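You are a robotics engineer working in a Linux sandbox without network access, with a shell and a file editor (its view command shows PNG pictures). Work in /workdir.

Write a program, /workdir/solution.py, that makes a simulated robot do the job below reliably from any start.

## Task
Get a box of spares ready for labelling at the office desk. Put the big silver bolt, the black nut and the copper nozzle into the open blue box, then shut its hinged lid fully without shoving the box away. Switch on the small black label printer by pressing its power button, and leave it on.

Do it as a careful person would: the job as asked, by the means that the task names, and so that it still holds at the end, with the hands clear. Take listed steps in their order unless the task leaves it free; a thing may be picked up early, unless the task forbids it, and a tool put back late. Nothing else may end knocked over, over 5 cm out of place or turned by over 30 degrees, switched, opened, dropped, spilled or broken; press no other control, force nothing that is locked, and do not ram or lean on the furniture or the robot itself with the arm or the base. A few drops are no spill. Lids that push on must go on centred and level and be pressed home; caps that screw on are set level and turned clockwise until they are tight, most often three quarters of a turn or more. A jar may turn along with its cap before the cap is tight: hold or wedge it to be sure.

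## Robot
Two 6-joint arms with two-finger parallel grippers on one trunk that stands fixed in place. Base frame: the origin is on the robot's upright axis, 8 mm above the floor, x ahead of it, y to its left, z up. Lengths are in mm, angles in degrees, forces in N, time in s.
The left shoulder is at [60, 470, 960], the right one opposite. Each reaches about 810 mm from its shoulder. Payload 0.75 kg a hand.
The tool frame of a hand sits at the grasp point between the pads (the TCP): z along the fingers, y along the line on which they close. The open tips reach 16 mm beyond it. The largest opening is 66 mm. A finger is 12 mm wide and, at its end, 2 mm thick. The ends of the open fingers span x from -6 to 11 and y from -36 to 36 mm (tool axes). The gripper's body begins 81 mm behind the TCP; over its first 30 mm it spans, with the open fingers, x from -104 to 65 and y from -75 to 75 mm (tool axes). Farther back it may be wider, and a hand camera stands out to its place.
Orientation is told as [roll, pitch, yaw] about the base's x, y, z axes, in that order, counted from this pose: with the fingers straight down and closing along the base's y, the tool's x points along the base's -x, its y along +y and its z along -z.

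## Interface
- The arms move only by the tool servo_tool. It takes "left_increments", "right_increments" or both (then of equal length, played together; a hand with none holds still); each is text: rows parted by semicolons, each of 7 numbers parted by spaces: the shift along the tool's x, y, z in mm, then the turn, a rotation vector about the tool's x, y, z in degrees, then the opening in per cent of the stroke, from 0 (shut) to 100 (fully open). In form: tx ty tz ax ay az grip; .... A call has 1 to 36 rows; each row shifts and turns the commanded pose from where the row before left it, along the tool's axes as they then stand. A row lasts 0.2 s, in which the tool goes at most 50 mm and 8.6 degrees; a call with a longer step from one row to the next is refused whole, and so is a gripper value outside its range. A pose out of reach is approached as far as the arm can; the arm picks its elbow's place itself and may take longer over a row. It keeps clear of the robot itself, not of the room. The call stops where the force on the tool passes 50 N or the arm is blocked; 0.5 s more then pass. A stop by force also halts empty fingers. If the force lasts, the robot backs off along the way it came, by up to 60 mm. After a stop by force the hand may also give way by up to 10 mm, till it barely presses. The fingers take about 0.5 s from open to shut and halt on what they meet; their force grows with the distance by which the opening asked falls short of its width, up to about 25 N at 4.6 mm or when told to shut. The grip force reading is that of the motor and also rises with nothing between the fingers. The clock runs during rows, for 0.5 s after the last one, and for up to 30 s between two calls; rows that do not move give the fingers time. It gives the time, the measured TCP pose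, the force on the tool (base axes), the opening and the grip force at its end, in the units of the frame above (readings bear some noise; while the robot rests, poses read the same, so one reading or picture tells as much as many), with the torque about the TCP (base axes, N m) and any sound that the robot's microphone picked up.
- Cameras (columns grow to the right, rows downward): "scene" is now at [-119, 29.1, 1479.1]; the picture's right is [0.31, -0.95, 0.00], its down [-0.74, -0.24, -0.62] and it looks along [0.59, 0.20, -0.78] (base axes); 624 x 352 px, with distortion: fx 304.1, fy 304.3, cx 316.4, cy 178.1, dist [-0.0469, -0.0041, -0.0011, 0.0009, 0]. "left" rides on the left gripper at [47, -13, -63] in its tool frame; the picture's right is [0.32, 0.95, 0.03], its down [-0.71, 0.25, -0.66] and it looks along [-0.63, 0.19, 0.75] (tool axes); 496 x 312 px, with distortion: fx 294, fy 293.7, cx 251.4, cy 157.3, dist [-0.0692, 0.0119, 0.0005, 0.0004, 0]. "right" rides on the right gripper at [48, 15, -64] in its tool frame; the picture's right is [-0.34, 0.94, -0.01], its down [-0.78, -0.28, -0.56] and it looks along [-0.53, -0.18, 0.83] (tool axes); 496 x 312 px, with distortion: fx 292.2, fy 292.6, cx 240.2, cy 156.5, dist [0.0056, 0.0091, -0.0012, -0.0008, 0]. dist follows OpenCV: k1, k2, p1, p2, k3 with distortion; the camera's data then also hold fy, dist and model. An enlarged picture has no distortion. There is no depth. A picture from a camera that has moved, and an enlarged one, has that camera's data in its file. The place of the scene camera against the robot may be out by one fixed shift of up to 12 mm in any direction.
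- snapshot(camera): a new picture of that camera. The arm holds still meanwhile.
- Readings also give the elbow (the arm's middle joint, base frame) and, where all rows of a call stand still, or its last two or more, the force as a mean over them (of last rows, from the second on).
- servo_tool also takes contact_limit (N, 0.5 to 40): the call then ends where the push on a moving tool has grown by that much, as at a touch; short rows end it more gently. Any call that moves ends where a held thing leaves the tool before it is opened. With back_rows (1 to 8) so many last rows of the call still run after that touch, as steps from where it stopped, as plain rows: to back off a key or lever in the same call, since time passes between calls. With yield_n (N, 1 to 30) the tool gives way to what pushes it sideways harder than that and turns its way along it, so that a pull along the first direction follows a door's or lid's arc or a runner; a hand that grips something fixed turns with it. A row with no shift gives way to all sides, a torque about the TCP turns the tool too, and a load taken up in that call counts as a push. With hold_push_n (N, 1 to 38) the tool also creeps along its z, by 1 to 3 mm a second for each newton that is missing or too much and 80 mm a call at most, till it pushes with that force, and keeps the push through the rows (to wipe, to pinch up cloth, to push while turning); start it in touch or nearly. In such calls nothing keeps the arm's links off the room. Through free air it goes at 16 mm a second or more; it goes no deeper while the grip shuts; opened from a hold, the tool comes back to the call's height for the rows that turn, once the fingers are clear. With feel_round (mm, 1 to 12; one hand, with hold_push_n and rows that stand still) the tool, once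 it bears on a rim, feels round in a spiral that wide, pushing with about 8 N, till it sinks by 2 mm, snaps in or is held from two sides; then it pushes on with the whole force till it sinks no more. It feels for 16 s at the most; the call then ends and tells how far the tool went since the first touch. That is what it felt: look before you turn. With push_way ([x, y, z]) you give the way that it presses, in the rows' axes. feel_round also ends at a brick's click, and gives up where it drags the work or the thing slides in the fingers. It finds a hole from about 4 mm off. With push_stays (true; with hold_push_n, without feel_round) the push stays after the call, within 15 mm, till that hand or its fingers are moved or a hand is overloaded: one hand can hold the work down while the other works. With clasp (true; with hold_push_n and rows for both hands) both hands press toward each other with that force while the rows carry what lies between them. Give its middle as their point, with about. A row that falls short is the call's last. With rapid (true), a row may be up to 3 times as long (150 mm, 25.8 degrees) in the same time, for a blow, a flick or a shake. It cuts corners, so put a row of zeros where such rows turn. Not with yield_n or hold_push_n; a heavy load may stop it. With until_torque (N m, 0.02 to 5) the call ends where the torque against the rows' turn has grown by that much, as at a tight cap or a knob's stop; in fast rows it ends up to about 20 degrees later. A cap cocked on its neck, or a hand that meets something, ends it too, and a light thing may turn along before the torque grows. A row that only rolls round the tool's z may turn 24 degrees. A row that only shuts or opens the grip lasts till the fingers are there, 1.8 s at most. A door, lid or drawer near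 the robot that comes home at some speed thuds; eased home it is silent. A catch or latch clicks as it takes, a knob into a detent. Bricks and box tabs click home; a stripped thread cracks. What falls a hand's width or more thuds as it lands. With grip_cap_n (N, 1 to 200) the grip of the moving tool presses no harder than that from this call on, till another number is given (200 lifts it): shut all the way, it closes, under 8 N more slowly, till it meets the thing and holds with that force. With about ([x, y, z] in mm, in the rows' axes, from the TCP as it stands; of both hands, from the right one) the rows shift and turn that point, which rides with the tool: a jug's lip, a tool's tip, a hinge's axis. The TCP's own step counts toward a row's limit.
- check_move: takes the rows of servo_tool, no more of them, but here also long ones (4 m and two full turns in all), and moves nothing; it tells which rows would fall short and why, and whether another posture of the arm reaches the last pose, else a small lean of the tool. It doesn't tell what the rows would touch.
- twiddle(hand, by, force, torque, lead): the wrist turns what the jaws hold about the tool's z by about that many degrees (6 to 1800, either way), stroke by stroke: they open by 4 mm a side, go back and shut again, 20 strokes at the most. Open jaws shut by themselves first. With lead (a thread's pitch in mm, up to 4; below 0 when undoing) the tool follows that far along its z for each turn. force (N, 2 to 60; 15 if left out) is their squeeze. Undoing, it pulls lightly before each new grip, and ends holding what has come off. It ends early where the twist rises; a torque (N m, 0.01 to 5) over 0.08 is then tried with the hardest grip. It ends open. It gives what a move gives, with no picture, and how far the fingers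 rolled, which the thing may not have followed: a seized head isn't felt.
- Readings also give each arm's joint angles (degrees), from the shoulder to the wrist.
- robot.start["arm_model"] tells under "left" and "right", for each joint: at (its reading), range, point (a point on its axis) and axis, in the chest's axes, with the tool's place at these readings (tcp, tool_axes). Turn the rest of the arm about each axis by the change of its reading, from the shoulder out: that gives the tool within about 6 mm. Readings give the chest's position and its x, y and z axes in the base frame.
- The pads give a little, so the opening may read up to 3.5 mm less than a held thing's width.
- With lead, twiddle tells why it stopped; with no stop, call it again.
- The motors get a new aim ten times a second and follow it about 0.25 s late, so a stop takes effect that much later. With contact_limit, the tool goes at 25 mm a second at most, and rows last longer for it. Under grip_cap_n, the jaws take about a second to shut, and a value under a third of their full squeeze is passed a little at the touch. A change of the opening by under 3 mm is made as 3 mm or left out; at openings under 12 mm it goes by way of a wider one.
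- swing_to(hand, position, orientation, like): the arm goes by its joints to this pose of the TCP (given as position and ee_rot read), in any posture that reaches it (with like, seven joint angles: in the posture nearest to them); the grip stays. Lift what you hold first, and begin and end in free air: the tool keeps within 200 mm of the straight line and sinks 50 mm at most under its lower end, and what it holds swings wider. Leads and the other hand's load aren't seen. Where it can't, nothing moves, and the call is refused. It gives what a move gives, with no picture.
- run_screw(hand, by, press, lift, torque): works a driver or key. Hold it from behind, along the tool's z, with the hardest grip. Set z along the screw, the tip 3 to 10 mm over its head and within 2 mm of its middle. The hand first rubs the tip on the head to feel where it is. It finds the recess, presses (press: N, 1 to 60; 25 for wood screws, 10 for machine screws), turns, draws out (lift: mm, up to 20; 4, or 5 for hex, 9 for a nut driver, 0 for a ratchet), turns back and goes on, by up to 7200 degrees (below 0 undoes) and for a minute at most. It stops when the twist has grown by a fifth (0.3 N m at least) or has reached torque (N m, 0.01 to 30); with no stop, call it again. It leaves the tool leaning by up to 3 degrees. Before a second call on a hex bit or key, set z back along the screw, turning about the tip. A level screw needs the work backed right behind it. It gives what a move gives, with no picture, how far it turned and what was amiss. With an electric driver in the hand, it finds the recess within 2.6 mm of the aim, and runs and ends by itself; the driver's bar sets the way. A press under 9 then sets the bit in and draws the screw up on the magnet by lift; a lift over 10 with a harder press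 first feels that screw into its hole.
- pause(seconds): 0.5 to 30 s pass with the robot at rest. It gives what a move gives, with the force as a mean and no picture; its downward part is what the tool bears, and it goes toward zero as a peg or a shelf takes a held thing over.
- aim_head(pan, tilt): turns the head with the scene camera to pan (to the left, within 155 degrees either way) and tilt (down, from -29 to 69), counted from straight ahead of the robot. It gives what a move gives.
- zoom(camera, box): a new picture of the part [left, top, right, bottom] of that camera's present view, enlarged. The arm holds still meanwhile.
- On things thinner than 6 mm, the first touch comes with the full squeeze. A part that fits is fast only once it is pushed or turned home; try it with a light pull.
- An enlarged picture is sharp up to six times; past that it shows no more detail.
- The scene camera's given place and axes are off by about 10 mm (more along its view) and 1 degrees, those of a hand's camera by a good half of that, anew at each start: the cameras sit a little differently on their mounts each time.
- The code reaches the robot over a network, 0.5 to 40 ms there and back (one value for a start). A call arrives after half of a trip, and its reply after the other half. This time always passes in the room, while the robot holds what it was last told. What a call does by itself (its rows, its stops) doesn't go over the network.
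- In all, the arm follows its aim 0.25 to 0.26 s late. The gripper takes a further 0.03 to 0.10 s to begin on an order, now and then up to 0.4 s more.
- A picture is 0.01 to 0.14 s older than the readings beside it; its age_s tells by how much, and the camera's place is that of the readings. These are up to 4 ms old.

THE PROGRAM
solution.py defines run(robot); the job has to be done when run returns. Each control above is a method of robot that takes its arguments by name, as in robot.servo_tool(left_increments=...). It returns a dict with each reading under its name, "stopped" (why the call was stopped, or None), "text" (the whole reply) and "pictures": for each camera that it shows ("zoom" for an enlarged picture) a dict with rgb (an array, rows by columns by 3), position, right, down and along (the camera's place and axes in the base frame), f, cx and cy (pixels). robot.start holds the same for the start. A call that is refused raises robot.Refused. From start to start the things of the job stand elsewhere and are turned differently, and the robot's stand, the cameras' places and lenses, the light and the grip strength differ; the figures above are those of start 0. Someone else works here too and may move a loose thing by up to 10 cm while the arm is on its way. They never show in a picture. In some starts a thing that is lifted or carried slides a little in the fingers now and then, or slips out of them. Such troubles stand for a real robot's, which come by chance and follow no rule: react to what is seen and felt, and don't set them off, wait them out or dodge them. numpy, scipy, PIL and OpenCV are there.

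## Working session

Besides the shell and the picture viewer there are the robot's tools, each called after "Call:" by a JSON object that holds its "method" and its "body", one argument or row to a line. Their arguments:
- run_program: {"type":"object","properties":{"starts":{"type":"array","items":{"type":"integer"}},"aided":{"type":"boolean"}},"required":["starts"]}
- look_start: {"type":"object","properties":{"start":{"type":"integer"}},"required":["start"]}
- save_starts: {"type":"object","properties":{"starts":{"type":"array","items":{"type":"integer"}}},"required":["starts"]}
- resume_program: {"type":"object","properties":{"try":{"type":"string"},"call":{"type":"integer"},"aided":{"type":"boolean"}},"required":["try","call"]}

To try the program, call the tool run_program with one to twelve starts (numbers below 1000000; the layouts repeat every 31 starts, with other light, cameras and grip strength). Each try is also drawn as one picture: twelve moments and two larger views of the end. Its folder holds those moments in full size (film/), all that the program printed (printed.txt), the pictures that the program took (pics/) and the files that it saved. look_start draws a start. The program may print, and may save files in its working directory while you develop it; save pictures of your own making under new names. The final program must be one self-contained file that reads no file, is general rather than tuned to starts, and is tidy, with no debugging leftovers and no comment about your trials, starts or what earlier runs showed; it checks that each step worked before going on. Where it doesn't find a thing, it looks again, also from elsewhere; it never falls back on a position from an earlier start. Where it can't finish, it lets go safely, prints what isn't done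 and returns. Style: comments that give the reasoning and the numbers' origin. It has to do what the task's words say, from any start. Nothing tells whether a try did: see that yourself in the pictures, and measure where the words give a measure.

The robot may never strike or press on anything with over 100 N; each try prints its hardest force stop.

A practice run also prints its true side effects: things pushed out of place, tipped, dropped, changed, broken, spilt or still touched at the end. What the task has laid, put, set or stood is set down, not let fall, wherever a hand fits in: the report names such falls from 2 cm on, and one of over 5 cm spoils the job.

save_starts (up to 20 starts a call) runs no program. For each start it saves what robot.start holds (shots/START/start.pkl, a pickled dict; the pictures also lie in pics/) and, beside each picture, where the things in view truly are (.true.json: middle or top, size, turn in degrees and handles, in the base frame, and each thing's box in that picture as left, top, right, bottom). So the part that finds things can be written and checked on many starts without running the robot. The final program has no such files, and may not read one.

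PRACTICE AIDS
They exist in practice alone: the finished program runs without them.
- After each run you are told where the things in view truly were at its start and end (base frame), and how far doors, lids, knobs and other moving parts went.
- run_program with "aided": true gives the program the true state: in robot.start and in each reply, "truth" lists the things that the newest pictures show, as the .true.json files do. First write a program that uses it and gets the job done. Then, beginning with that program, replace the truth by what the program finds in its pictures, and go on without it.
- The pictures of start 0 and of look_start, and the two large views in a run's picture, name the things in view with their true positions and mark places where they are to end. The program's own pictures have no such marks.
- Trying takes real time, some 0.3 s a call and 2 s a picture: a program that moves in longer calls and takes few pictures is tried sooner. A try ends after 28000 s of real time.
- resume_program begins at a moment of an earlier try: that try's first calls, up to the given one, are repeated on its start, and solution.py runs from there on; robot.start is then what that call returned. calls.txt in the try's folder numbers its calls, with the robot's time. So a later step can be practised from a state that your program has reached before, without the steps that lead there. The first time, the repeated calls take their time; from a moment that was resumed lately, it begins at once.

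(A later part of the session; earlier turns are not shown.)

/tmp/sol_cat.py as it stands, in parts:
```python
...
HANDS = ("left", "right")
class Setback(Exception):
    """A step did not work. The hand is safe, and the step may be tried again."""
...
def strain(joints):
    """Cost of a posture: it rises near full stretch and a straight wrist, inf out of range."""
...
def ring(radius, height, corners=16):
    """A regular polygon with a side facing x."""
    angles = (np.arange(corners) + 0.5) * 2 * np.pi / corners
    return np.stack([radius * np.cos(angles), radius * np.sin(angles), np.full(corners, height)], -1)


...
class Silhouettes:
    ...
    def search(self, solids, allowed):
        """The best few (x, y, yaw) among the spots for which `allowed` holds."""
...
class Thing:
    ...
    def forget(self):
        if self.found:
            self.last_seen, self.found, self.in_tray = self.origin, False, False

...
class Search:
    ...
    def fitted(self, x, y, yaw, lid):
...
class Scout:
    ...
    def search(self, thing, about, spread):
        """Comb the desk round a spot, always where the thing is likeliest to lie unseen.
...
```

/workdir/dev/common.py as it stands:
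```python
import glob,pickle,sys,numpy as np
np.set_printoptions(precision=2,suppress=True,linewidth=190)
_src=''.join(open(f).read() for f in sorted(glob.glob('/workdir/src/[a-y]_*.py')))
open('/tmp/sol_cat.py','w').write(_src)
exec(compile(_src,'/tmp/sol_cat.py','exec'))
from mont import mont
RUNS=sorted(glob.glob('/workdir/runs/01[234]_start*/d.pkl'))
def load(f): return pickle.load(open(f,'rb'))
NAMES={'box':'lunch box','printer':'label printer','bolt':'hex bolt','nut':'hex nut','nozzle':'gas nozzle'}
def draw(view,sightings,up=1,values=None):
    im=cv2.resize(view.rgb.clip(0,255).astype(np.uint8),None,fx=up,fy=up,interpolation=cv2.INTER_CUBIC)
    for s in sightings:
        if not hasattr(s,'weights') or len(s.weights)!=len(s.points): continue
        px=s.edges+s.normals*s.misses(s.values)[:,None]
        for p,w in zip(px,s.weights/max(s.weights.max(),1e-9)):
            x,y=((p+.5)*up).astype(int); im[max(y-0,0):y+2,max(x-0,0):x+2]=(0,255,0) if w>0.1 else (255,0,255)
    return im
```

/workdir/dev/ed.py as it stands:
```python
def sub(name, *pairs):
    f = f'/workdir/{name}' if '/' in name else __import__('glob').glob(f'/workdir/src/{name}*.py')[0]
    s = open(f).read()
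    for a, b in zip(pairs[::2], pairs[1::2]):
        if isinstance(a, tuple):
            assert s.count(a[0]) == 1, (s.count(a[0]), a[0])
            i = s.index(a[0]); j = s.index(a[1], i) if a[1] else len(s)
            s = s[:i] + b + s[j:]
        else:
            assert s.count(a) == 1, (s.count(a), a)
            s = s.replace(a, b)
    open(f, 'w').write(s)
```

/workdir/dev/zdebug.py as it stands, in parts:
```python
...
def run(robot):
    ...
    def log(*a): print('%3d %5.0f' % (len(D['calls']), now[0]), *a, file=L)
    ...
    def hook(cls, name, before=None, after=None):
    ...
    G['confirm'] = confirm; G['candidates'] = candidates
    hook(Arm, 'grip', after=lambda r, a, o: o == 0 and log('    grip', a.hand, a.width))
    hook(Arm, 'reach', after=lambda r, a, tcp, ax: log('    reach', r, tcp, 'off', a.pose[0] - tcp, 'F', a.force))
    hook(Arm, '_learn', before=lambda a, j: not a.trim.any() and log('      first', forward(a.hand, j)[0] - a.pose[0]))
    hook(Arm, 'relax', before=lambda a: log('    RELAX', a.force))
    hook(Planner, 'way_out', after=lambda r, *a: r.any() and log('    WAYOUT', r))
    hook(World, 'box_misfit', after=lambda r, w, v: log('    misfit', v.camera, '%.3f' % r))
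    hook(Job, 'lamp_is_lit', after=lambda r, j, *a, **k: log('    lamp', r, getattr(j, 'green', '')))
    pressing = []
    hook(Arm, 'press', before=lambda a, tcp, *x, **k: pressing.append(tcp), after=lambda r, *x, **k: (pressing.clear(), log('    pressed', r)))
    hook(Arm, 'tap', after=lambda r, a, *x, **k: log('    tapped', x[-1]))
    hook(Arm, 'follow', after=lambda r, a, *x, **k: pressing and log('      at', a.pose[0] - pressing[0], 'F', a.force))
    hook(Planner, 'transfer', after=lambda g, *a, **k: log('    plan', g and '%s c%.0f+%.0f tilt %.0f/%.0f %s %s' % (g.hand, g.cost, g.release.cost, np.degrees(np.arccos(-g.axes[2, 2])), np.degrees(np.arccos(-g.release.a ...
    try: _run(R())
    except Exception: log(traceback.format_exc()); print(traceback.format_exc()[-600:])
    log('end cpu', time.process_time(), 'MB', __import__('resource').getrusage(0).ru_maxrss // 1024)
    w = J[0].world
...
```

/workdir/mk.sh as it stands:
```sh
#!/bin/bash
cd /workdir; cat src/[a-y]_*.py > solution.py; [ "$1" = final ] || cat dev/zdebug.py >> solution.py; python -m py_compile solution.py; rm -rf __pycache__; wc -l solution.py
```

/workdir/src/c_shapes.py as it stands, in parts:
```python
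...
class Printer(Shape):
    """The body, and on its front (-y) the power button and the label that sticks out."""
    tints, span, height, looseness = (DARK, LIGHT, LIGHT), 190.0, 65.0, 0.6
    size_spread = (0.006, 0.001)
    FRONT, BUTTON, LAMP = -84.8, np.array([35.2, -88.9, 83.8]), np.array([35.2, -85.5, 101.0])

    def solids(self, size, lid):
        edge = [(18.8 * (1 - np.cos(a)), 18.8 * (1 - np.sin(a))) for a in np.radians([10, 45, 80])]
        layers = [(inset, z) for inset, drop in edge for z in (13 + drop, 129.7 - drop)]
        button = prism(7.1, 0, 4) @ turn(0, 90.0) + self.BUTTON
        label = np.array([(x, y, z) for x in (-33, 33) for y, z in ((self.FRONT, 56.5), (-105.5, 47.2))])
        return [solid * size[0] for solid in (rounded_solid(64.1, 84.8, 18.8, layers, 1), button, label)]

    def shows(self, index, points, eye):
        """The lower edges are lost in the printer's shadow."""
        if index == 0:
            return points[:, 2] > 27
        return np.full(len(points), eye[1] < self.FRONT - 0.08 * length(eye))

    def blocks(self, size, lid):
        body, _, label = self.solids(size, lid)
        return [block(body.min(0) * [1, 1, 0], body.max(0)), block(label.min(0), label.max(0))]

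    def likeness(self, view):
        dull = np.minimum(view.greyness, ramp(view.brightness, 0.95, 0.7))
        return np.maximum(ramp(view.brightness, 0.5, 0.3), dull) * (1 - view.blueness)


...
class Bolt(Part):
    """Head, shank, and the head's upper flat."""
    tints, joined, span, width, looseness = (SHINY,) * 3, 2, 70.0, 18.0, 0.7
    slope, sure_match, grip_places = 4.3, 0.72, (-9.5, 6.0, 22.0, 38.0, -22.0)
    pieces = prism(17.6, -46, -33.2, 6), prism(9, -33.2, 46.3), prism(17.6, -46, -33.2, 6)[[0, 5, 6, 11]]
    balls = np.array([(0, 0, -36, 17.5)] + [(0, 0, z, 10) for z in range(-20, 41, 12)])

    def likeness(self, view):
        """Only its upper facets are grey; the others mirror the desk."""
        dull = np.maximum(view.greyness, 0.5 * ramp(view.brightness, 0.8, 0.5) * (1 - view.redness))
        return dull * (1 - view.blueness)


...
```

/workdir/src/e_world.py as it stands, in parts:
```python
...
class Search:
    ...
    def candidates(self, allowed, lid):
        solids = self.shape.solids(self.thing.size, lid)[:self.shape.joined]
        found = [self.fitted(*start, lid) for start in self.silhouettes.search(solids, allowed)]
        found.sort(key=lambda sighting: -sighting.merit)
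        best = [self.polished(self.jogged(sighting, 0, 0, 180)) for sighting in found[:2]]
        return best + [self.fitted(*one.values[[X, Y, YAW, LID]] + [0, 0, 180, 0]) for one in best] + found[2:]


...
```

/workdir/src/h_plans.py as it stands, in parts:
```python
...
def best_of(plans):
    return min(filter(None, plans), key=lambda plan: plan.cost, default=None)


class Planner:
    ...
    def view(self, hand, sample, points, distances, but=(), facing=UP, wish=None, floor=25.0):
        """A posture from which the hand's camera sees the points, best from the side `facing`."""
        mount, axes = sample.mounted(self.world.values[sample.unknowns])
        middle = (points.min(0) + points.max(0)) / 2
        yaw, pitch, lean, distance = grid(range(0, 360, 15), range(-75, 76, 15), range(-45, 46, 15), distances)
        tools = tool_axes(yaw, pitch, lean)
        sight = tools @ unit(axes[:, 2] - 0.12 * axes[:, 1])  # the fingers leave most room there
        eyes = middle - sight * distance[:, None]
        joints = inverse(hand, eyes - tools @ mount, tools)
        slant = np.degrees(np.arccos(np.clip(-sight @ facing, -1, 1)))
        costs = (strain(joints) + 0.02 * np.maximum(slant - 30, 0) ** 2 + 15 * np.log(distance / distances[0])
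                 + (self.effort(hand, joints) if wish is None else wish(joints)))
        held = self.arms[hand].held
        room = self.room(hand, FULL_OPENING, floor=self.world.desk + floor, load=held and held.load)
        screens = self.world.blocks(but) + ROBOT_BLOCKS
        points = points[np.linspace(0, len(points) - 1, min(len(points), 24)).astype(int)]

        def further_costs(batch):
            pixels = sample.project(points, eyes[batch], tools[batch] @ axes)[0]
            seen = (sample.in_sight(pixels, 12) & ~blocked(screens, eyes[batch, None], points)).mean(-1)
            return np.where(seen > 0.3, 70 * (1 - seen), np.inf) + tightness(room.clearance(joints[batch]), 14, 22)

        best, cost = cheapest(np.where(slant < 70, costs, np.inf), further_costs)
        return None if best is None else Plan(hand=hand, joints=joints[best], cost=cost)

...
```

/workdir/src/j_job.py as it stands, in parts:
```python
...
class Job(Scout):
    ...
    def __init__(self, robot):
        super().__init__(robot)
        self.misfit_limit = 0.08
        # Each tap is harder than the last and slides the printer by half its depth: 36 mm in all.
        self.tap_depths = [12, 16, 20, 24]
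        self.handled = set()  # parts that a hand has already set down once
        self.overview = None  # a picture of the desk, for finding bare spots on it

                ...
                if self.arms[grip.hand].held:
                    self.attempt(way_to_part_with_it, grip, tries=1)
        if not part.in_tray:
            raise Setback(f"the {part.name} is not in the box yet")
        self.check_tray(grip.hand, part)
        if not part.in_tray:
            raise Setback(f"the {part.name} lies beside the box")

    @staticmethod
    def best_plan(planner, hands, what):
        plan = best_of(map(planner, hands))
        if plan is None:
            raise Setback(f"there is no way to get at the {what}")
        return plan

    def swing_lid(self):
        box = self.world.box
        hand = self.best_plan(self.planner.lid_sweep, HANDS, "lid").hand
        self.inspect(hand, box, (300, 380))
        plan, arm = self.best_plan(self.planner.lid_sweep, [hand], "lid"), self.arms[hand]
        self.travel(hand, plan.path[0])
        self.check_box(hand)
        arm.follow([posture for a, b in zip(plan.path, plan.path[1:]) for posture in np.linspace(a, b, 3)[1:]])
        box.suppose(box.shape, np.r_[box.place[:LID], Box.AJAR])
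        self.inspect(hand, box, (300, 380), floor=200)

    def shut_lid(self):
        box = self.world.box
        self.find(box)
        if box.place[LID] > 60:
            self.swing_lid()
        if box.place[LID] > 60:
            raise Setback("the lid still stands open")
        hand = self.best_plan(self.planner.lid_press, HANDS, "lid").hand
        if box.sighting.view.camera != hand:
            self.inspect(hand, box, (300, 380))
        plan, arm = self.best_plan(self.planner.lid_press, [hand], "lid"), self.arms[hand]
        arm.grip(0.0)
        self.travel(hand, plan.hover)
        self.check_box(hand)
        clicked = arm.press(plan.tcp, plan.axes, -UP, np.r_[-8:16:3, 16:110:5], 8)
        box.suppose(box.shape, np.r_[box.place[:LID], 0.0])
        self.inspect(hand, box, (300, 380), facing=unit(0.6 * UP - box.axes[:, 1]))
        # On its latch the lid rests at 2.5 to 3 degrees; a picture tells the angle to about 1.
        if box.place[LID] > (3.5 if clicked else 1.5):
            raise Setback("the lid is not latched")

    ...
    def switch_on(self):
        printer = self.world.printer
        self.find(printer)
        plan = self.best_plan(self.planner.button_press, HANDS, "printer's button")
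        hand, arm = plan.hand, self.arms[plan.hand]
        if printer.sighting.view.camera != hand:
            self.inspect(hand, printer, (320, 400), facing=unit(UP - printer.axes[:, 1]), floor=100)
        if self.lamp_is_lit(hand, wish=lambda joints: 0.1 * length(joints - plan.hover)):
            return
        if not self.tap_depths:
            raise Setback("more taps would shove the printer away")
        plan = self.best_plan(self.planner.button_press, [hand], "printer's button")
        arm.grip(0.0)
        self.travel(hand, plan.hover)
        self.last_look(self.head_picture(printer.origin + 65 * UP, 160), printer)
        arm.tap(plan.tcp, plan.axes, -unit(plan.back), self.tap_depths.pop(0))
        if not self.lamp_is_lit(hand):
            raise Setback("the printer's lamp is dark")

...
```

```bash
cd /workdir/dev && python - <<'E'
from ed import sub
sub('e_','''        found = [self.fitted(*start, lid) for start in self.silhouettes.search(solids, allowed)]
''','''        starts = self.silhouettes.search(solids, allowed)
        if self.thing.found and self.thing.shape is self.shape:  # it may only have been nudged
            x, y, _, yaw, _ = self.thing.place
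            starts += [(x + dx, y + dy, yaw) for dx, dy, _ in ring(0.1 * self.shape.span, 0, 6)]
        found = [self.fitted(*start, lid) for start in starts]
''')
sub('c_','''    size_spread = (0.006, 0.001)
''','''    size_spread, sure_match = (0.006, 0.001), 0.72
''')
sub('h_','''        costs = (strain(joints) + 0.02 * np.maximum(slant - 30, 0) ** 2 + 15 * np.log(distance / distances[0])
''','''        grazing = np.maximum(sight[:, 2] + 0.35, 0)  # a level view hardly tells how far a thing is
        costs = (strain(joints) + 0.02 * np.maximum(slant - 30, 0) ** 2 + 50 * grazing
                 + 15 * np.log(distance / distances[0])
''')
sub('j_',
('    @staticmethod\n    def best_plan','    def swing_lid'),'''    @staticmethod
    def best_plan(planner, hands, thing):
        plan = best_of(map(planner, hands))
        if plan is None:
            if len(hands) > 1:
                thing.forget()  # it may have been seen amiss
            raise Setback(f"there is no way to get at the {thing.name}")
        return plan

''',
'self.planner.lid_sweep, HANDS, "lid"','self.planner.lid_sweep, HANDS, box',
'self.planner.lid_sweep, [hand], "lid"','self.planner.lid_sweep, [hand], box',
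'self.planner.lid_press, HANDS, "lid"','self.planner.lid_press, HANDS, box',
'self.planner.lid_press, [hand], "lid"','self.planner.lid_press, [hand], box',
'''HANDS, "printer's button"''','HANDS, printer',
'''[hand], "printer's button"''','[hand], printer',
'''by half its depth: 36 mm in all.
        self.tap_depths = [12, 16, 20, 24]''','''by up to 0.8 of its depth.
        self.tap_depths = [15, 20, 25]''')
E
cd ..; grep -B12 -A22 "did not get" runs/027_start26/log.txt | cut -c1-170; grep -B8 -A6 "not in the box yet" runs/027_start8/log.txt | cut -c1-170
```

```text
 27    43       first [-0.3  0.1 -2.1]
 30    44     ? box L v0.87 m0.96 w0.92 d0.40 c0.89 g0.86 z0.5 [469.3 362.6 179.9] |
 30    44     + box  L v0.87 m0.96 w0.92 d0.40 c0.89 g0.86 z0.5 [469 363 745 180] lid 104.9/104.8 s1.012 tied err [ 1.7 -2.1  2.2]
 30    44     + nut up L v1.00 m0.88 w0.78 d0.95 c0.53 g0.72 z0.4 [304 241 745 240]  s1.033 tied err [ 0.8 -0.7  2.1]
 33    52     + bolt  L v1.00 m0.85 w0.81 d0.88 c0.49 g1.00 z0.6 [441 117 745 321]  s1.001 tied err [ 0.8 -1.6  1.8]
 33    52     plan left c12+3 tilt 24/24 lying [469. 330.   4.   3.   0.]
 33    52 pick bolt MB 185
 36    56       first [-0.6  0.4 -3.9]
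 40    58 last_look  bolt MB 185
 40    58     + bolt  L v0.66 m0.95 w0.92 d0.92 c0.46 g1.00 z0.3 [440 118 745 320]  s1.000 tied err [ 0.4 -1.   2.1]
 42    61     reach True [447.6 107.9 770.4] off [0.6 0.5 0.1] F [ 0.8 -2.   4.9]
 43    62     grip left 24.5
 45    66   SETBACK in pick the fingers did not get the bolt
 45    66 pack bolt MB 185
 46    66     ? bolt S v0.39 m0.95 w0.86 d0.40 c0.15 g1.00 z0.5 [444.8 117.1 320. ] | S v0.72 m0.47 w0.42 d0.40 c0.23 g0.12 z0.3 [ 412.9 -105.3  220.4] |
 47    66     ? bolt S v0.37 m0.91 w0.78 d0.40 c0.16 g1.00 z0.4 [442.2 118.7 320.4] |
 48    66     ? bolt S v1.00 m0.27 w0.21 d0.10 c0.15 g0.47 z0.1 [389.1 -18.8 314.9] | S v1.00 m0.27 w0.16 d0.07 c0.16 g0.47 z0.2 [ 486.4 -123.6  314.7] |
 48    66 search bolt   MB 185
 48    66 park left   MB 185
 51    81       first [-0.7  0.4 -1.6]
 53    83 park right   MB 185
 56    84     ? bolt S v1.00 m0.90 w0.85 d0.40 c0.69 g1.00 z0.4 [442.2 119.1 320. ] |
 57    84     ? bolt S v1.00 m0.91 w0.86 d0.99 c0.68 g1.00 z0.1 [442.1 118.8 320. ] |
 57    84     + bolt  S v1.00 m0.91 w0.86 d0.99 c0.68 g1.00 z0.1 [442 119 745 320]  s1.000 new err [ 0.1 -2.2  2.1]
 57    84     plan left c15+3 tilt 24/24 lying [469. 330.   4.   3.   0.]
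 57    84 inspect left bolt  MB 185
 62   100     + bolt  L v1.00 m0.84 w0.81 d0.92 c0.47 g1.00 z0.6 [443 119 745 321]  s0.999 tied err [ 0.8 -2.   2. ]
 62   100     plan left c13+3 tilt 24/24 lying [469. 330.   4.   3.   0.]
 62   100 pick bolt MB 185
 65   104       first [-0.4  1.1 -2.8]
 67   105 last_look  bolt MB 185
 67   105     + bolt  L v0.63 m0.94 w0.88 d0.99 c0.41 g1.00 z0.3 [442 119 745 320]  s0.999 tied err [ 0.4 -1.5  2.2]
 72   110     reach True [449.6 109.4 770.5] off [ 0.5 -0.2  1.5] F [ 16.1 -18.6  -8. ]
 73   111     grip left 22.1
 74   113 put bolt MB 185
122   170     reach True [598.6 490.3 802. ] off [0.6 0.1 1.4] F [-7.  -0.4  3.7]
123   171     grip left 20.7
124   173 put nozzle MB 225
126   177       first [-0.6 -2.4 -2.3]
129   178     misfit left 0.000
129   178     misfit scene 0.000
131   181     reach True [420.9 687.9 803. ] off [-0.3 -0.3  0.3] F [3.7 3.3 5.3]
131   181    TRUTH gas nozzle [421.0, 681.0, 792.0] -> [420.0, 679.0, 791.0] yaw 106.0 tilt 0 
133   184   SETBACK in pack the nozzle is not in the box yet
133   184 pack nozzle MB 225
133   184     plan left c8+61 tilt 40/31 lying [579. 659.   3.  58.   0.]
133   184 inspect left nozzle  MB 281
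135   197       first [-1.4 -0.1  1.4]
140   200     + nozzle up L v1.00 m0.94 w0.91 d0.95 c0.88 g1.00 z0.6 [ 418  685  762 -120]  s1.057 tied err [-1.5  5.6  3.4]
140   200     plan left c7+61 tilt 40/23 lying [586. 631.   3. -23.   0.]
```

```bash
cd /workdir && python - <<'E'
import glob,re,collections
o=collections.defaultdict(list)
for f in sorted(glob.glob('runs/02[1-7]*/log.txt')):
    s={}
    for l in open(f):
        m=re.search(r'\+ (bolt|nut|nozzle) .* s(\d\.\d+)',l)
        if m: s[m[1]]=float(m[2])
        m=re.search(r' pick (\w+)',l)
        if m and m[1] in s: p=m[1]
        m=re.search(r'grip \w+ ([\d.]+)',l)
        if m and float(m[1])>1: o[p].append('%s:%.1f'%(f.split('start')[1].split('/')[0],float(m[1])-{'bolt':18,'nut':28.6,'nozzle':22}[p]*(s[p] if p!='nozzle' else 1)))
for k,v in o.items(): print(k,*v)
E
grep -A4 "74   113 put" runs/027_start26/log.txt; cd dev; python show.py 3 26:40,67,76..80
```

```text
bolt 0:1.9 1:2.3 2:1.9 24:2.7 24:2.7 5:1.3 6:2.0 7:1.8 10:2.1 11:1.9 12:1.8 12:1.8 14:2.0 24:2.7 24:2.6 3:9.3 3:3.3 5:1.4 8:2.3 9:2.0 9:2.0 9:2.0 9:2.0 9:2.0 11:2.0 12:1.5 13:1.9 4:2.1 8:2.3 9:2.1 15:2.6 16:1.9 17:1.8 18:1.4 19:3.0 20:1.7 21:1.6 22:2.9 25:1.7 23:2.3 26:6.5 26:4.1 27:2.0 28:1.6 29:2.2 30:1.8 8:2.3
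nut 0:-0.7 1:-0.2 2:-1.1 24:-0.1 3:-0.5 5:-0.6 6:-0.6 7:-0.3 10:2.6 11:-0.9 12:-0.3 13:-0.5 14:-0.5 24:0.0 3:-0.5 5:-0.6 8:-0.5 9:-0.9 9:-0.7 9:-0.8 9:-0.8 9:-0.8 11:-0.8 12:-0.4 13:-0.7 4:-0.5 8:-0.6 9:-0.7 15:-0.5 16:-0.3 17:-0.6 18:-0.8 19:-0.1 20:-0.5 21:-0.8 22:-0.5 25:-0.3 23:-0.4 26:-0.3 27:-0.5 28:-0.8 29:-0.6 30:-0.5 8:-0.6
nozzle 0:-1.3 0:-1.7 1:-0.9 2:-2.6 24:-2.1 3:-2.5 5:-0.5 6:0.0 7:-2.4 10:-2.9 11:-3.2 12:-3.0 12:-3.0 13:-0.9 14:-1.9 24:-2.2 3:-2.5 3:-2.2 5:-0.7 8:-1.6 9:-1.8 9:-1.8 9:-1.8 9:-2.0 9:-2.0 11:-3.2 12:-2.8 13:-1.5 4:-2.5 8:-1.3 9:-2.0 15:-2.2 16:0.0 17:-1.2 18:-0.7 18:-0.6 19:-2.4 20:-2.9 21:-0.6 22:-0.1 25:-3.0 23:-2.2 26:-3.0 27:0.2 28:-0.5 29:-1.3 30:-0.4 8:-1.3 8:-1.6
 74   113 put bolt MB 185
 76   121       first [0.6 0.  3.9]
 81   124     misfit left 0.000
 81   124     misfit scene 0.000
 84   127     RELAX [-3.1  0.5 17. ]
```

View /workdir/dev/m.png

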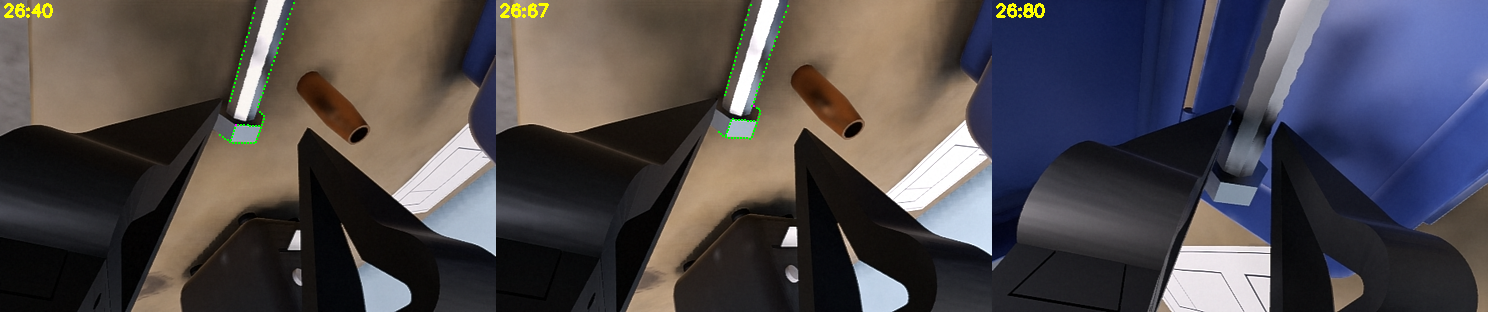

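```bash
cd /workdir/dev && python - <<'E'
from ed import sub
sub('c_','2, 70.0, 18.0, 0.7','2, 70.0, 20.0, 0.7')
sub('dev/zdebug.py',"    pressing = []","    hook(Planner, 'lid_sweep', after=lambda p, *a: log('    sweep', p and (p.hand, round(p.cost), p.spot)))\n    pressing = []")
E
cd .. && bash mk.sh
```

```text
2302 solution.py
```

Call:
{"method": "run_program", "body": {
  "starts": [30,29,58,41,44,34],
  "aided": true
}}

```text
start 30: the program ran to its end; ended at 334 s after 232 calls; force stops 0; side effects: none; picture: runs/028_start30/film.png
truly, at the start (base frame, mm): hex bolt middle [381.0, 71.0, 756.0], turned 3.0 degrees; lunch box middle [541.0, 179.0, 764.0], turned -116.0 degrees; hex nut middle [313.0, 163.0, 749.0], turned 20.0 degrees; gas nozzle middle [501.0, 3.0, 773.0], turned 4.0 degrees; lunch box lid middle [647.0, 126.0, 857.0], turned to 105.0 degrees (shut 0.0, open 105.0); delivery note middle [212.0, 388.0, 742.0], its own corners [[85.0, 377.0, 741.0], [180.0, 264.0, 741.0], [340.0, 399.0, 741.0], [245.0, 512.0, 741.0]], 100% lying open
truly, at the end (base frame, mm): hex bolt middle [590.0, 199.0, 760.0], turned 52.0 degrees; lunch box middle [540.0, 178.0, 764.0], turned -116.0 degrees; gas nozzle middle [533.0, 133.0, 777.0], turned 19.0 degrees; lunch box lid middle [537.0, 179.0, 812.0], turned to -0.0 degrees (shut 0.0, open 105.0); label printer power button middle [653.0, -201.0, 824.0], slid to -0.0 (shut 0.0, open 2.0)
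truly, parts that move: lunch box lid turns from 0 (shut) to 105 (open) degrees: 105 at the start, -0 to 105 on the way, -0 at the end; label printer power button slides from 0 (shut) to 2 (open) mm: -0 at the start, -0 to -0 on the way, -0 at the end
The job is done.

start 29: the program ran to its end; ended at 418 s after 273 calls; force stops 0; side effects: none; picture: runs/028_start29/film.png
truly, at the start (base frame, mm): hex bolt middle [340.0, 44.0, 764.0], turned 166.0 degrees; lunch box middle [558.0, 147.0, 769.0], turned -153.0 degrees; hex nut middle [325.0, 141.0, 756.0], turned -147.0 degrees; gas nozzle middle [493.0, -16.0, 776.0], turned 98.0 degrees; lunch box lid middle [608.0, 46.0, 859.0], turned to 105.0 degrees (shut 0.0, open 105.0); label printer power button middle [663.0, -201.0, 830.0], slid to -0.0 (shut 0.0, open 2.0); delivery note middle [285.0, 304.0, 748.0], its own corners [[156.0, 303.0, 747.0], [242.0, 183.0, 747.0], [413.0, 305.0, 747.0], [327.0, 425.0, 747.0]], 100% lying open; stack of paper middle [493.0, 506.0, 759.0], turned -136.0 degrees
truly, at the end (base frame, mm): lunch box middle [558.0, 146.0, 769.0], turned -153.0 degrees; lunch box lid middle [556.0, 149.0, 815.0], turned to -0.0 degrees (shut 0.0, open 105.0); label printer power button middle [700.0, -203.0, 830.0], slid to -0.0 (shut 0.0, open 2.0)
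truly, parts that move: lunch box lid turns from 0 (shut) to 105 (open) degrees: 105 at the start, -0 to 105 on the way, -0 at the end; label printer power button slides from 0 (shut) to 2 (open) mm: -0 at the start, -0 to -0 on the way, -0 at the end
Setback: the nut has been moved
Setback: the nut has slipped out
Setback: the printer's lamp is dark
The job is done.

start 58: the program ran to its end; ended at 320 s after 240 calls; force stops 0; side effects: none; picture: runs/028_start58/film.png
truly, at the start (base frame, mm): hex bolt middle [356.0, 146.0, 755.0], turned 11.0 degrees; lunch box middle [602.0, 148.0, 763.0], turned -85.0 degrees; hex nut middle [363.0, 292.0, 748.0], turned 157.0 degrees; gas nozzle middle [402.0, 85.0, 769.0], turned 112.0 degrees; lunch box lid middle [722.0, 158.0, 858.0], turned to 105.0 degrees (shut 0.0, open 105.0); label printer power button middle [597.0, -190.0, 823.0], slid to -0.0 (shut 0.0, open 2.0); delivery note middle [260.0, 434.0, 741.0], its own corners [[132.0, 439.0, 740.0], [212.0, 315.0, 740.0], [388.0, 429.0, 740.0], [308.0, 553.0, 740.0]], 100% lying open
truly, at the end (base frame, mm): hex bolt middle [662.0, 209.0, 759.0], turned 85.0 degrees; lunch box middle [623.0, 171.0, 763.0], turned -88.0 degrees; hex nut middle [603.0, 165.0, 752.0], turned 50.0 degrees; gas nozzle middle [606.0, 209.0, 773.0], turned 178.0 degrees; lunch box lid middle [620.0, 170.0, 812.0], turned to -0.0 degrees (shut 0.0, open 105.0); label printer power button middle [608.0, -191.0, 823.0], slid to -0.0 (shut 0.0, open 2.0)
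truly, parts that move: lunch box lid turns from 0 (shut) to 105 (open) degrees: 105 at the start, -0 to 105 on the way, -0 at the end; label printer power button slides from 0 (shut) to 2 (open) mm: -0 at the start, -0 to -0 on the way, -0 at the end
Setback: the box is not where it was
The job is done.

start 41: the program ran to its end; ended at 401 s after 275 calls; force stops 0; side effects: lunch box was pushed out of place; picture: runs/028_start41/film.png
truly, at the start (base frame, mm): hex bolt middle [423.0, -86.0, 757.0], turned 18.0 degrees; lunch box middle [571.0, -267.0, 764.0], turned -43.0 degrees; hex nut middle [544.0, -27.0, 750.0], turned 160.0 degrees; gas nozzle middle [400.0, -195.0, 773.0], turned 144.0 degrees; lunch box lid middle [651.0, -181.0, 856.0], turned to 105.0 degrees (shut 0.0, open 105.0); label printer power button middle [454.0, -396.0, 825.0], slid to -0.0 (shut 0.0, open 2.0); label printer middle [474.0, -488.0, 807.0], turned 170.0 degrees; delivery note middle [546.0, 142.0, 742.0], its own corners [[454.0, 231.0, 742.0], [431.0, 85.0, 742.0], [638.0, 53.0, 742.0], [661.0, 199.0, 742.0]], 100% lying open
truly, at the end (base frame, mm): hex bolt middle [618.0, -224.0, 761.0], turned -45.0 degrees; lunch box middle [566.0, -204.0, 764.0], turned -60.0 degrees; hex nut middle [517.0, -189.0, 754.0], turned -8.0 degrees; gas nozzle middle [572.0, -252.0, 778.0], turned 92.0 degrees; lunch box lid middle [563.0, -206.0, 812.0], turned to -0.0 degrees (shut 0.0, open 105.0); label printer power button middle [446.0, -404.0, 825.0], slid to -0.0 (shut 0.0, open 2.0)
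truly, parts that move: lunch box lid turns from 0 (shut) to 105 (open) degrees: 105 at the start, -0 to 105 on the way, -0 at the end; label printer power button slides from 0 (shut) to 2 (open) mm: -0 at the start, -0 to -0 on the way, -0 at the end
Setback: the box is not where it was
Setback: the box is not where it was
The job is done.

start 44: the program ran to its end; ended at 358 s after 244 calls; force stops 0; side effects: lunch box was pushed out of place; picture: runs/028_start44/film.png
truly, at the start (base frame, mm): hex bolt middle [411.0, 21.0, 772.0], turned 0.0 degrees; lunch box middle [612.0, 186.0, 778.0], turned 48.0 degrees; hex nut middle [301.0, 180.0, 764.0], turned 51.0 degrees; gas nozzle middle [535.0, -42.0, 786.0], turned 81.0 degrees; lunch box lid middle [525.0, 264.0, 871.0], turned to 105.0 degrees (shut 0.0, open 105.0); label printer power button middle [666.0, -179.0, 839.0], slid to -0.0 (shut 0.0, open 2.0); delivery note middle [248.0, 394.0, 756.0], its own corners [[120.0, 395.0, 756.0], [204.0, 274.0, 756.0], [376.0, 393.0, 756.0], [292.0, 515.0, 756.0]], 100% lying open
truly, at the end (base frame, mm): hex bolt middle [644.0, 192.0, 776.0], turned 101.0 degrees; lunch box middle [605.0, 189.0, 778.0], turned 91.0 degrees; hex nut middle [594.0, 149.0, 768.0], turned 147.0 degrees; lunch box lid middle [608.0, 189.0, 826.0], turned to -0.0 degrees (shut 0.0, open 105.0); label printer power button middle [676.0, -178.0, 839.0], slid to -0.0 (shut 0.0, open 2.0)
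truly, parts that move: lunch box lid turns from 0 (shut) to 105 (open) degrees: 105 at the start, -0 to 105 on the way, -0 at the end; label printer power button slides from 0 (shut) to 2 (open) mm: -0 at the start, -0 to -0 on the way, -0 at the end
Setback: the box seemed out of place
The job is done.

start 34: the program ran to its end; ended at 289 s after 202 calls; force stops 0; side effects: none; picture: runs/028_start34/film.png
truly, at the start (base frame, mm): hex bolt middle [454.0, -10.0, 772.0], turned -62.0 degrees; lunch box middle [597.0, 156.0, 775.0], turned -166.0 degrees; hex nut middle [303.0, 218.0, 763.0], turned 168.0 degrees; gas nozzle middle [513.0, -53.0, 784.0], turned -133.0 degrees; lunch box lid middle [624.0, 54.0, 859.0], turned to 105.0 degrees (shut 0.0, open 105.0); label printer power button middle [738.0, -244.0, 838.0], slid to -0.0 (shut 0.0, open 2.0); delivery note middle [255.0, 386.0, 756.0], its own corners [[127.0, 387.0, 755.0], [211.0, 266.0, 755.0], [383.0, 386.0, 755.0], [299.0, 507.0, 755.0]], 100% lying open
truly, at the end (base frame, mm): hex bolt middle [603.0, 139.0, 775.0], turned -2.0 degrees; lunch box middle [597.0, 156.0, 775.0], turned -165.0 degrees; hex nut middle [631.0, 180.0, 766.0], turned 111.0 degrees; lunch box lid middle [596.0, 159.0, 819.0], turned to -0.0 degrees (shut 0.0, open 105.0); label printer power button middle [746.0, -239.0, 838.0], slid to -0.0 (shut 0.0, open 2.0)
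truly, parts that move: lunch box lid turns from 0 (shut) to 105 (open) degrees: 105 at the start, -0 to 105 on the way, -0 at the end; label printer power button slides from 0 (shut) to 2 (open) mm: -0 at the start, -0 to -0 on the way, -0 at the end
The job is done.
```

```bash
cd /workdir && for s in 58 41 44 30 29 34; do echo == $s; sed -n '/shut_lid/,/pressed/p' runs/028_start$s/log.txt | grep -E "sweep \(|TRUTH lunch box|SETB|misfit .* 0\.[1-9]|EVENT" | cut -c1-150 | head -12; done
```

```text
== 58
133   165     sweep ('left', 33, (-100.5, -90))
136   168     sweep ('left', 33, (-100.5, -90))
143   178    TRUTH lunch box [602.0, 148.0, 763.0] -> [601.0, 150.0, 763.0] yaw -86.0 tilt 0 
143   178    TRUTH lunch box lid [721.0, 158.0, 858.0] -> [621.0, 151.0, 849.0] yaw None tilt None 30.7
144   184    TRUTH lunch box lid [621.0, 151.0, 849.0] -> [621.0, 151.0, 849.0] yaw None tilt None 30.9
145   185    TRUTH lunch box [601.0, 150.0, 763.0] -> [621.0, 173.0, 763.0] yaw -88.0 tilt 0 
145   185    TRUTH lunch box lid [621.0, 151.0, 849.0] -> [741.0, 177.0, 858.0] yaw None tilt None 105.0
156   198   SETBACK in inspect the box is not where it was
158   198     sweep ('left', 64, (-100.5, -112))
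162   208     sweep ('left', 64, (-100.5, -112))
166   213    TRUTH lunch box lid [741.0, 177.0, 858.0] -> [619.0, 172.0, 816.0] yaw None tilt None 2.6
180   235    TRUTH lunch box lid [619.0, 172.0, 816.0] -> [619.0, 172.0, 815.0] yaw None tilt None 2.5
== 41
147   186     sweep ('right', 28, (-100.5, -90))
150   191     sweep ('right', 27, (-100.5, -90))
155   201    TRUTH lunch box lid [651.0, -181.0, 856.0] -> [584.0, -251.0, 848.0] yaw None tilt None 31.8
156   206    TRUTH lunch box lid [584.0, -251.0, 848.0] -> [584.0, -251.0, 848.0] yaw None tilt None 31.6
157   207    TRUTH lunch box [570.0, -266.0, 764.0] -> [571.0, -245.0, 764.0] yaw -51.0 tilt 0 
157   207    TRUTH lunch box lid [584.0, -251.0, 848.0] -> [662.0, -173.0, 856.0] yaw None tilt None 105.0
164   219   SETBACK in inspect the box is not where it was
166   219     sweep ('right', 45, (-100.5, -112))
171   229     sweep ('right', 44, (-100.5, -112))
176   238    TRUTH lunch box [571.0, -245.0, 764.0] -> [565.0, -242.0, 764.0] yaw -53.0 tilt 0 
176   238    TRUTH lunch box lid [662.0, -173.0, 856.0] -> [581.0, -230.0, 848.0] yaw None tilt None 31.0
177   244    TRUTH lunch box lid [581.0, -230.0, 848.0] -> [581.0, -230.0, 847.0] yaw None tilt None 30.6
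== 44
150   216     sweep ('left', 27, (-100.5, -90))
150   216     sweep ('right', 28, (-100.5, -112))
154   222     sweep ('left', 27, (-100.5, -90))
155   223    TRUTH lunch box [612.0, 186.0, 778.0] -> [605.0, 189.0, 778.0] yaw 91.0 tilt 0 
155   223    TRUTH lunch box lid [525.0, 264.0, 871.0] -> [488.0, 187.0, 871.0] yaw None tilt None 105.0
159   227     misfit left 0.428
162   232   SETBACK in swing_lid the box seemed out of place
162   232     sweep ('left', 20, (72, -136.5))
165   236     sweep ('left', 20, (72, -136.5))
171   252    TRUTH lunch box lid [488.0, 187.0, 871.0] -> [607.0, 189.0, 829.0] yaw None tilt None 2.5
186   270    TRUTH lunch box lid [607.0, 189.0, 829.0] -> [607.0, 189.0, 829.0] yaw None tilt None 2.4
187   271    TRUTH lunch box lid [607.0, 189.0, 829.0] -> [607.0, 189.0, 829.0] yaw None tilt None 2.5
== 30
142   171     sweep ('right', 35, (100.5, -112))
165   218     sweep ('right', 28, (100.5, -90))
172   228    TRUTH lunch box lid [647.0, 126.0, 857.0] -> [538.0, 178.0, 816.0] yaw None tilt None 2.7
173   234    TRUTH lunch box lid [538.0, 178.0, 816.0] -> [538.0, 178.0, 815.0] yaw None tilt None 2.5
197   277    TRUTH lunch box lid [538.0, 178.0, 815.0] -> [538.0, 179.0, 815.0] yaw None tilt None 2.2
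198   278    TRUTH lunch box lid [538.0, 179.0, 815.0] -> [538.0, 179.0, 814.0] yaw None tilt None 1.9
199   279    TRUTH lunch box lid [538.0, 179.0, 814.0] -> [538.0, 179.0, 813.0] yaw None tilt None 0.5
200   279    EVENT servo_tool None click
200   279    TRUTH lunch box lid [538.0, 179.0, 813.0] -> [537.0, 179.0, 812.0] yaw None tilt None -0.0
== 29
166   232     sweep ('left', 23, (100.5, -90))
166   232     sweep ('right', 22, (100.5, -90))
188   276     sweep ('right', 20, (100.5, -90))
194   285    TRUTH lunch box lid [608.0, 46.0, 859.0] -> [556.0, 149.0, 819.0] yaw None tilt None 2.6
217   335    TRUTH lunch box lid [556.0, 149.0, 819.0] -> [556.0, 149.0, 818.0] yaw None tilt None 2.1
218   336    TRUTH lunch box lid [556.0, 149.0, 818.0] -> [557.0, 149.0, 817.0] yaw None tilt None 1.6
219   337    TRUTH lunch box lid [557.0, 149.0, 817.0] -> [556.0, 149.0, 816.0] yaw None tilt None 0.7
220   337    EVENT servo_tool None click
220   337    TRUTH lunch box lid [556.0, 149.0, 816.0] -> [556.0, 149.0, 815.0] yaw None tilt None -0.0
== 34
119   168     sweep ('left', 19, (100.5, -90))
119   168     sweep ('right', 37, (100.5, -90))
123   172     sweep ('left', 18, (100.5, -90))
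127   179    TRUTH lunch box lid [624.0, 54.0, 859.0] -> [597.0, 158.0, 822.0] yaw None tilt None 2.6
144   203    TRUTH lunch box lid [597.0, 158.0, 822.0] -> [597.0, 158.0, 822.0] yaw None tilt None 2.5
145   204    TRUTH lunch box lid [597.0, 158.0, 822.0] -> [597.0, 158.0, 821.0] yaw None tilt None 2.2
146   204    TRUTH lunch box lid [597.0, 158.0, 821.0] -> [597.0, 158.0, 821.0] yaw None tilt None 1.7
148   206    TRUTH lunch box lid [597.0, 158.0, 821.0] -> [597.0, 158.0, 821.0] yaw None tilt None 1.6
149   207    TRUTH lunch box lid [597.0, 158.0, 821.0] -> [597.0, 158.0, 820.0] yaw None tilt None 0.9
150   207    TRUTH lunch box lid [597.0, 158.0, 820.0] -> [597.0, 158.0, 819.0] yaw None tilt None -0.0
151   208    EVENT servo_tool None click
```

```bash
cd /workdir/dev && python st.py 44 150 159 left | cut -c1-220; sed -n '/shut_lid/,/seemed/p' ../runs/028_start44/log.txt | cut -c1-160; python show.py 3 44:150,154,158,159,162
```

```text
151 swing 219.1 1 [0. 0. 0. 0. 0. 0.] q [ 40.4  22.   62.1 -19.8  92.5 -51.3] p [466.9, 212.4, 1059.3] F [11.2, -9.6, 6.1] w 66.0 
152 servo 220.8 6 [  7.  -5.  13.   3.  -7. -30.] q [ 37.1  17.9  70.5 -12.4  84.1 -24.2] p [464.6, 217.5, 1042.5] F [17.0, -13.9, 7.0] w 66.0 
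153 servo 221.5 1 [ 0.  0.  2. -0.  0. -0.] q [ 36.9  17.8  71.1 -12.4  83.6 -24.2] p [465.1, 219.1, 1039.6] F [16.8, -13.5, 6.0] w 66.0 
155 swing 222.8 1 [0. 0. 0. 0. 0. 0.] q [ 36.9  17.8  71.2 -12.3  83.6 -24.2] p [464.6, 219.0, 1039.3] F [-6.0, 3.4, -7.2] w 66.0 
156 servo 226.5 16 [-93. -46.  40. -76.  43.  54.] q [ 66.4  44.3  99.4 -92.1  86.  -13.9] p [420.2, 142.5, 884.1] F [0.8, -4.0, 3.6] w 66.0 
157 servo 227.2 1 [16. 11. -1. -1. -0. -2.] q [ 66.4  44.   99.5 -92.4  85.3 -14.5] p [420.8, 140.6, 885.0] F [4.0, -10.1, -11.2] w 66.0 
150   216 shut_lid MB 186
150   216 swing_lid MB 186
150   216     sweep ('left', 27, (-100.5, -90))
150   216     sweep ('right', 28, (-100.5, -112))
150   216 inspect left box  MB 186
152   221       first [ 0.7  0.8 -2.5]
154   222     + box  L v0.99 m0.87 w0.82 d0.40 c0.86 g0.60 z0.7 [606 190 760  49] lid 105.3/105.2 s1.045 tied err [-5.7  3.7  4.5]
154   222     sweep ('left', 27, (-100.5, -90))
155   223    TRUTH hex bolt [639.0, 164.0, 776.0] -> [644.0, 192.0, 776.0] yaw 101.0 tilt 0 
155   223    TRUTH lunch box [612.0, 186.0, 778.0] -> [605.0, 189.0, 778.0] yaw 91.0 tilt 0 
155   223    TRUTH hex nut [576.0, 164.0, 768.0] -> [594.0, 149.0, 768.0] yaw 147.0 tilt 0 
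155   223    TRUTH gas nozzle [619.0, 260.0, 771.0] -> [558.0, 251.0, 771.0] yaw 159.0 tilt 90 
155   223    TRUTH lunch box lid [525.0, 264.0, 871.0] -> [488.0, 187.0, 871.0] yaw None tilt None 105.0
156   226       first [ 0.4 -1.6  0.5]
159   227     misfit left 0.428
159   227     misfit scene 0.090
159   227 inspect left box  MB 186
162   232     - box L v0.85 m0.09 w0.07 d0.40 c0.27 g0.63 z0.9
162   232     ? box L v0.78 m0.85 w0.82 d0.40 c0.72 g0.67 z0.5 [600.6 191.8  91.2] |
162   232     + box  L v0.78 m0.85 w0.82 d0.40 c0.72 g0.67 z0.5 [601 192 760  91] lid 105.6/105.6 s1.045 new err [-4.4  2.8  4.6]
162   232   SETBACK in swing_lid the box seemed out of place
162   232 shut_lid MB 186
162   232 swing_lid MB 186
162   232     sweep ('left', 20, (72, -136.5))
162   232     sweep None
162   232 inspect left box  MB 186
165   236     + box  L v0.96 m0.89 w0.86 d0.40 c0.80 g0.68 z1.0 [600 193 759  91] lid 105.2/105.3 s1.045 tied err [-5.1  3.8  4.3]
165   236     sweep ('left', 20, (72, -136.5))
168   251       first [0.9 0.7 1.7]
171   252     misfit left 0.000
171   252     misfit scene 0.000
171   252    TRUTH lunch box lid [488.0, 187.0, 871.0] -> [607.0, 189.0, 829.0] yaw None tilt None 2.5
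172   258 inspect left box  MB 186
174   261       first [ 0.4 -1.1 -1.2]
178   263     + box  L v0.88 m0.94 w0.87 d0.40 c0.76 g0.89 z0.8 [598 195 759  91] lid 2.7/2.7 s1.045 tied err [-6.9  5.6  4.5]
179   264     grip left 0.0
183   267     misfit left 0.000
183   267     misfit scene 0.000
184   269       at [-1.1 -0.6  6.2] F [ 4.  -1.4  5.5]
184   269       first [1.1 0.6 1.8]
185   270       at [ 0.1 -0.1 10.3] F [17.  -7.2 -5.6]
186   270       at [-0.1 -1.5  7.6] F [-3.2  0.2  3.5]
186   270    TRUTH lunch box lid [607.0, 189.0, 829.0] -> [607.0, 189.0, 829.0] yaw None tilt None 2.4
187   271       at [-2.4  0.2  4.5] F [-21.5   9.4   2. ]
187   271     reach True [647.4 201.  858.4] off [-2.4  0.2 -3.5] F [-21.5   9.4   2. ]
187   271    TRUTH lunch box lid [607.0, 189.0, 829.0] -> [607.0, 189.0, 829.0] yaw None tilt None 2.5
188   272       at [-1.3 -0.5  4.3] F [-2.1 -0.6  5.3]
188   272    TRUTH lunch box lid [607.0, 189.0, 829.0] -> [607.0, 189.0, 828.0] yaw None tilt None 2.0
189   273       at [-1.1 -1.3  3.5] F [-14.    4.6   4.9]
189   273    TRUTH lunch box lid [607.0, 189.0, 828.0] -> [607.0, 189.0, 828.0] yaw None tilt None 1.8
190   273       at [ 0.2 -0.8  3.1] F [-7.2  1.5  6.9]
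190   273    TRUTH lunch box lid [607.0, 189.0, 828.0] -> [608.0, 189.0, 827.0] yaw None tilt None 0.6
191   274    EVENT servo_tool None click
191   274       at [ 0.8 -1.2  0.4] F [-13.1   4.4   6.8]
191   274    TRUTH lunch box lid [608.0, 189.0, 827.0] -> [608.0, 189.0, 826.0] yaw None tilt None -0.0
192   276       at [-1.2  0.1 27.8] F [-0.6  0.3 -8.5]
192   276     pressed True
192   276 inspect left box  MB 186
194   282       first [ 0.5 -0.4 -1.6]
199   285     + box  L v0.90 m0.86 w0.76 d0.40 c0.74 g0.77 z1.2 [599 197 760  90] lid 0.3/0.3 s1.046 tied err [-5.7  8.1  4.8]
199   285 switch_on MB 186
199   285 inspect right printer  MB 186
199   285 park left   MB 186
204   306       first [ 1.5 -1.7  2.5]
208   308     ? printer R v1.00 m0.77 w0.73 d0.95 c0.76 g0.72 z1.5 [ 745.  -114.   283.2] |
208   308     + printer  R v1.00 m0.77 w0.73 d0.95 c0.76 g0.72 z1.5 [ 743 -113  760  284]  s1.000 tied err [-0.4 10.7  4.7]
208   308     + box  R v0.63 m0.87 w0.76 d0.40 c0.56 g0.91 z0.8 [603 202 759  92] lid 4.3/0.7 s1.046 tied err [-2.5 13.3  4.1]
210   316       first [ 0.1 -0.1  1.6]
212   317     ? printer R v1.00 m0.95 w0.92 d0.96 c0.74 g0.78 z1.6 [ 744.4 -114.2  284. ] |
212   317     + printer  R v1.00 m0.95 w0.92 d0.96 c0.74 g0.78 z1.6 [ 744 -114  759  284]  s1.000 tied err [ 0.8 10.3  4. ]
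214   321       first [-0.3 -0.5 -2.1]
216   322     ? printer R v1.00 m0.87 w0.83 d0.96 c0.78 g0.63 z0.4 [ 744.2 -114.8  283.9] |
216   322     + printer  R v1.00 m0.87 w0.83 d0.96 c0.78 g0.63 z0.4 [ 744 -114  759  284]  s1.000 tied err [ 0.8 10.2  4. ]
218   324       first [-0.1  0.7  1.7]
220   325     + printer  R v1.00 m0.88 w0.83 d0.97 c0.77 g0.63 z0.3 [ 744 -114  759  284]  s1.000 tied err [ 0.7 10.   3.9]
220   325 inspect right printer  MB 196
222   328       first [ 0.1 -1.2 -1.2]
224   329     + printer  R v1.00 m0.96 w0.93 d0.97 c0.58 g0.61 z0.7 [ 744 -114  759  284]  s1.000 tied err [0.8 9.9 3.9]
224   329     lamp False 0.0066308975
225   330     grip right 0.0
227   334       first [0.  0.4 1.7]
229   335 last_look  printer MB 196
229   335     + printer  S v0.90 m0.95 w0.91 d0.98 c0.52 g0.48 z0.5 [ 743 -114  759  284]  s1.001 tied err [ 0.4 10.1  4. ]
233   339     reach True [ 625.8 -181.1  859.6] off [-0.6  0.1 -0.1] F [-10.4  -5.9   5.2]
233   339    TRUTH label printer power button [666.0, -179.0, 839.0] -> [676.0, -178.0, 839.0] yaw None tilt None -0.0
233   339    TRUTH label printer [743.0, -124.0, 820.0] -> [751.0, -121.0, 820.0] yaw -74.0 tilt 0 
234   340    EVENT servo_tool None click
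235   341     tapped 15
235   341 inspect right printer  MB 196
237   345       first [-0.1 -0.2 -1.6]
240   347     + printer  R v0.93 m0.95 w0.92 d0.96 c0.58 g0.64 z0.9 [ 752 -111  759  286]  s1.001 new err [ 0.9 10.3  3.9]
240   347     lamp True 0.26783046
240   347 park right   MB 196
243   358       first [-0.3  0.9  1.1]
244   358 end cpu 53.917513695 MB 196
```

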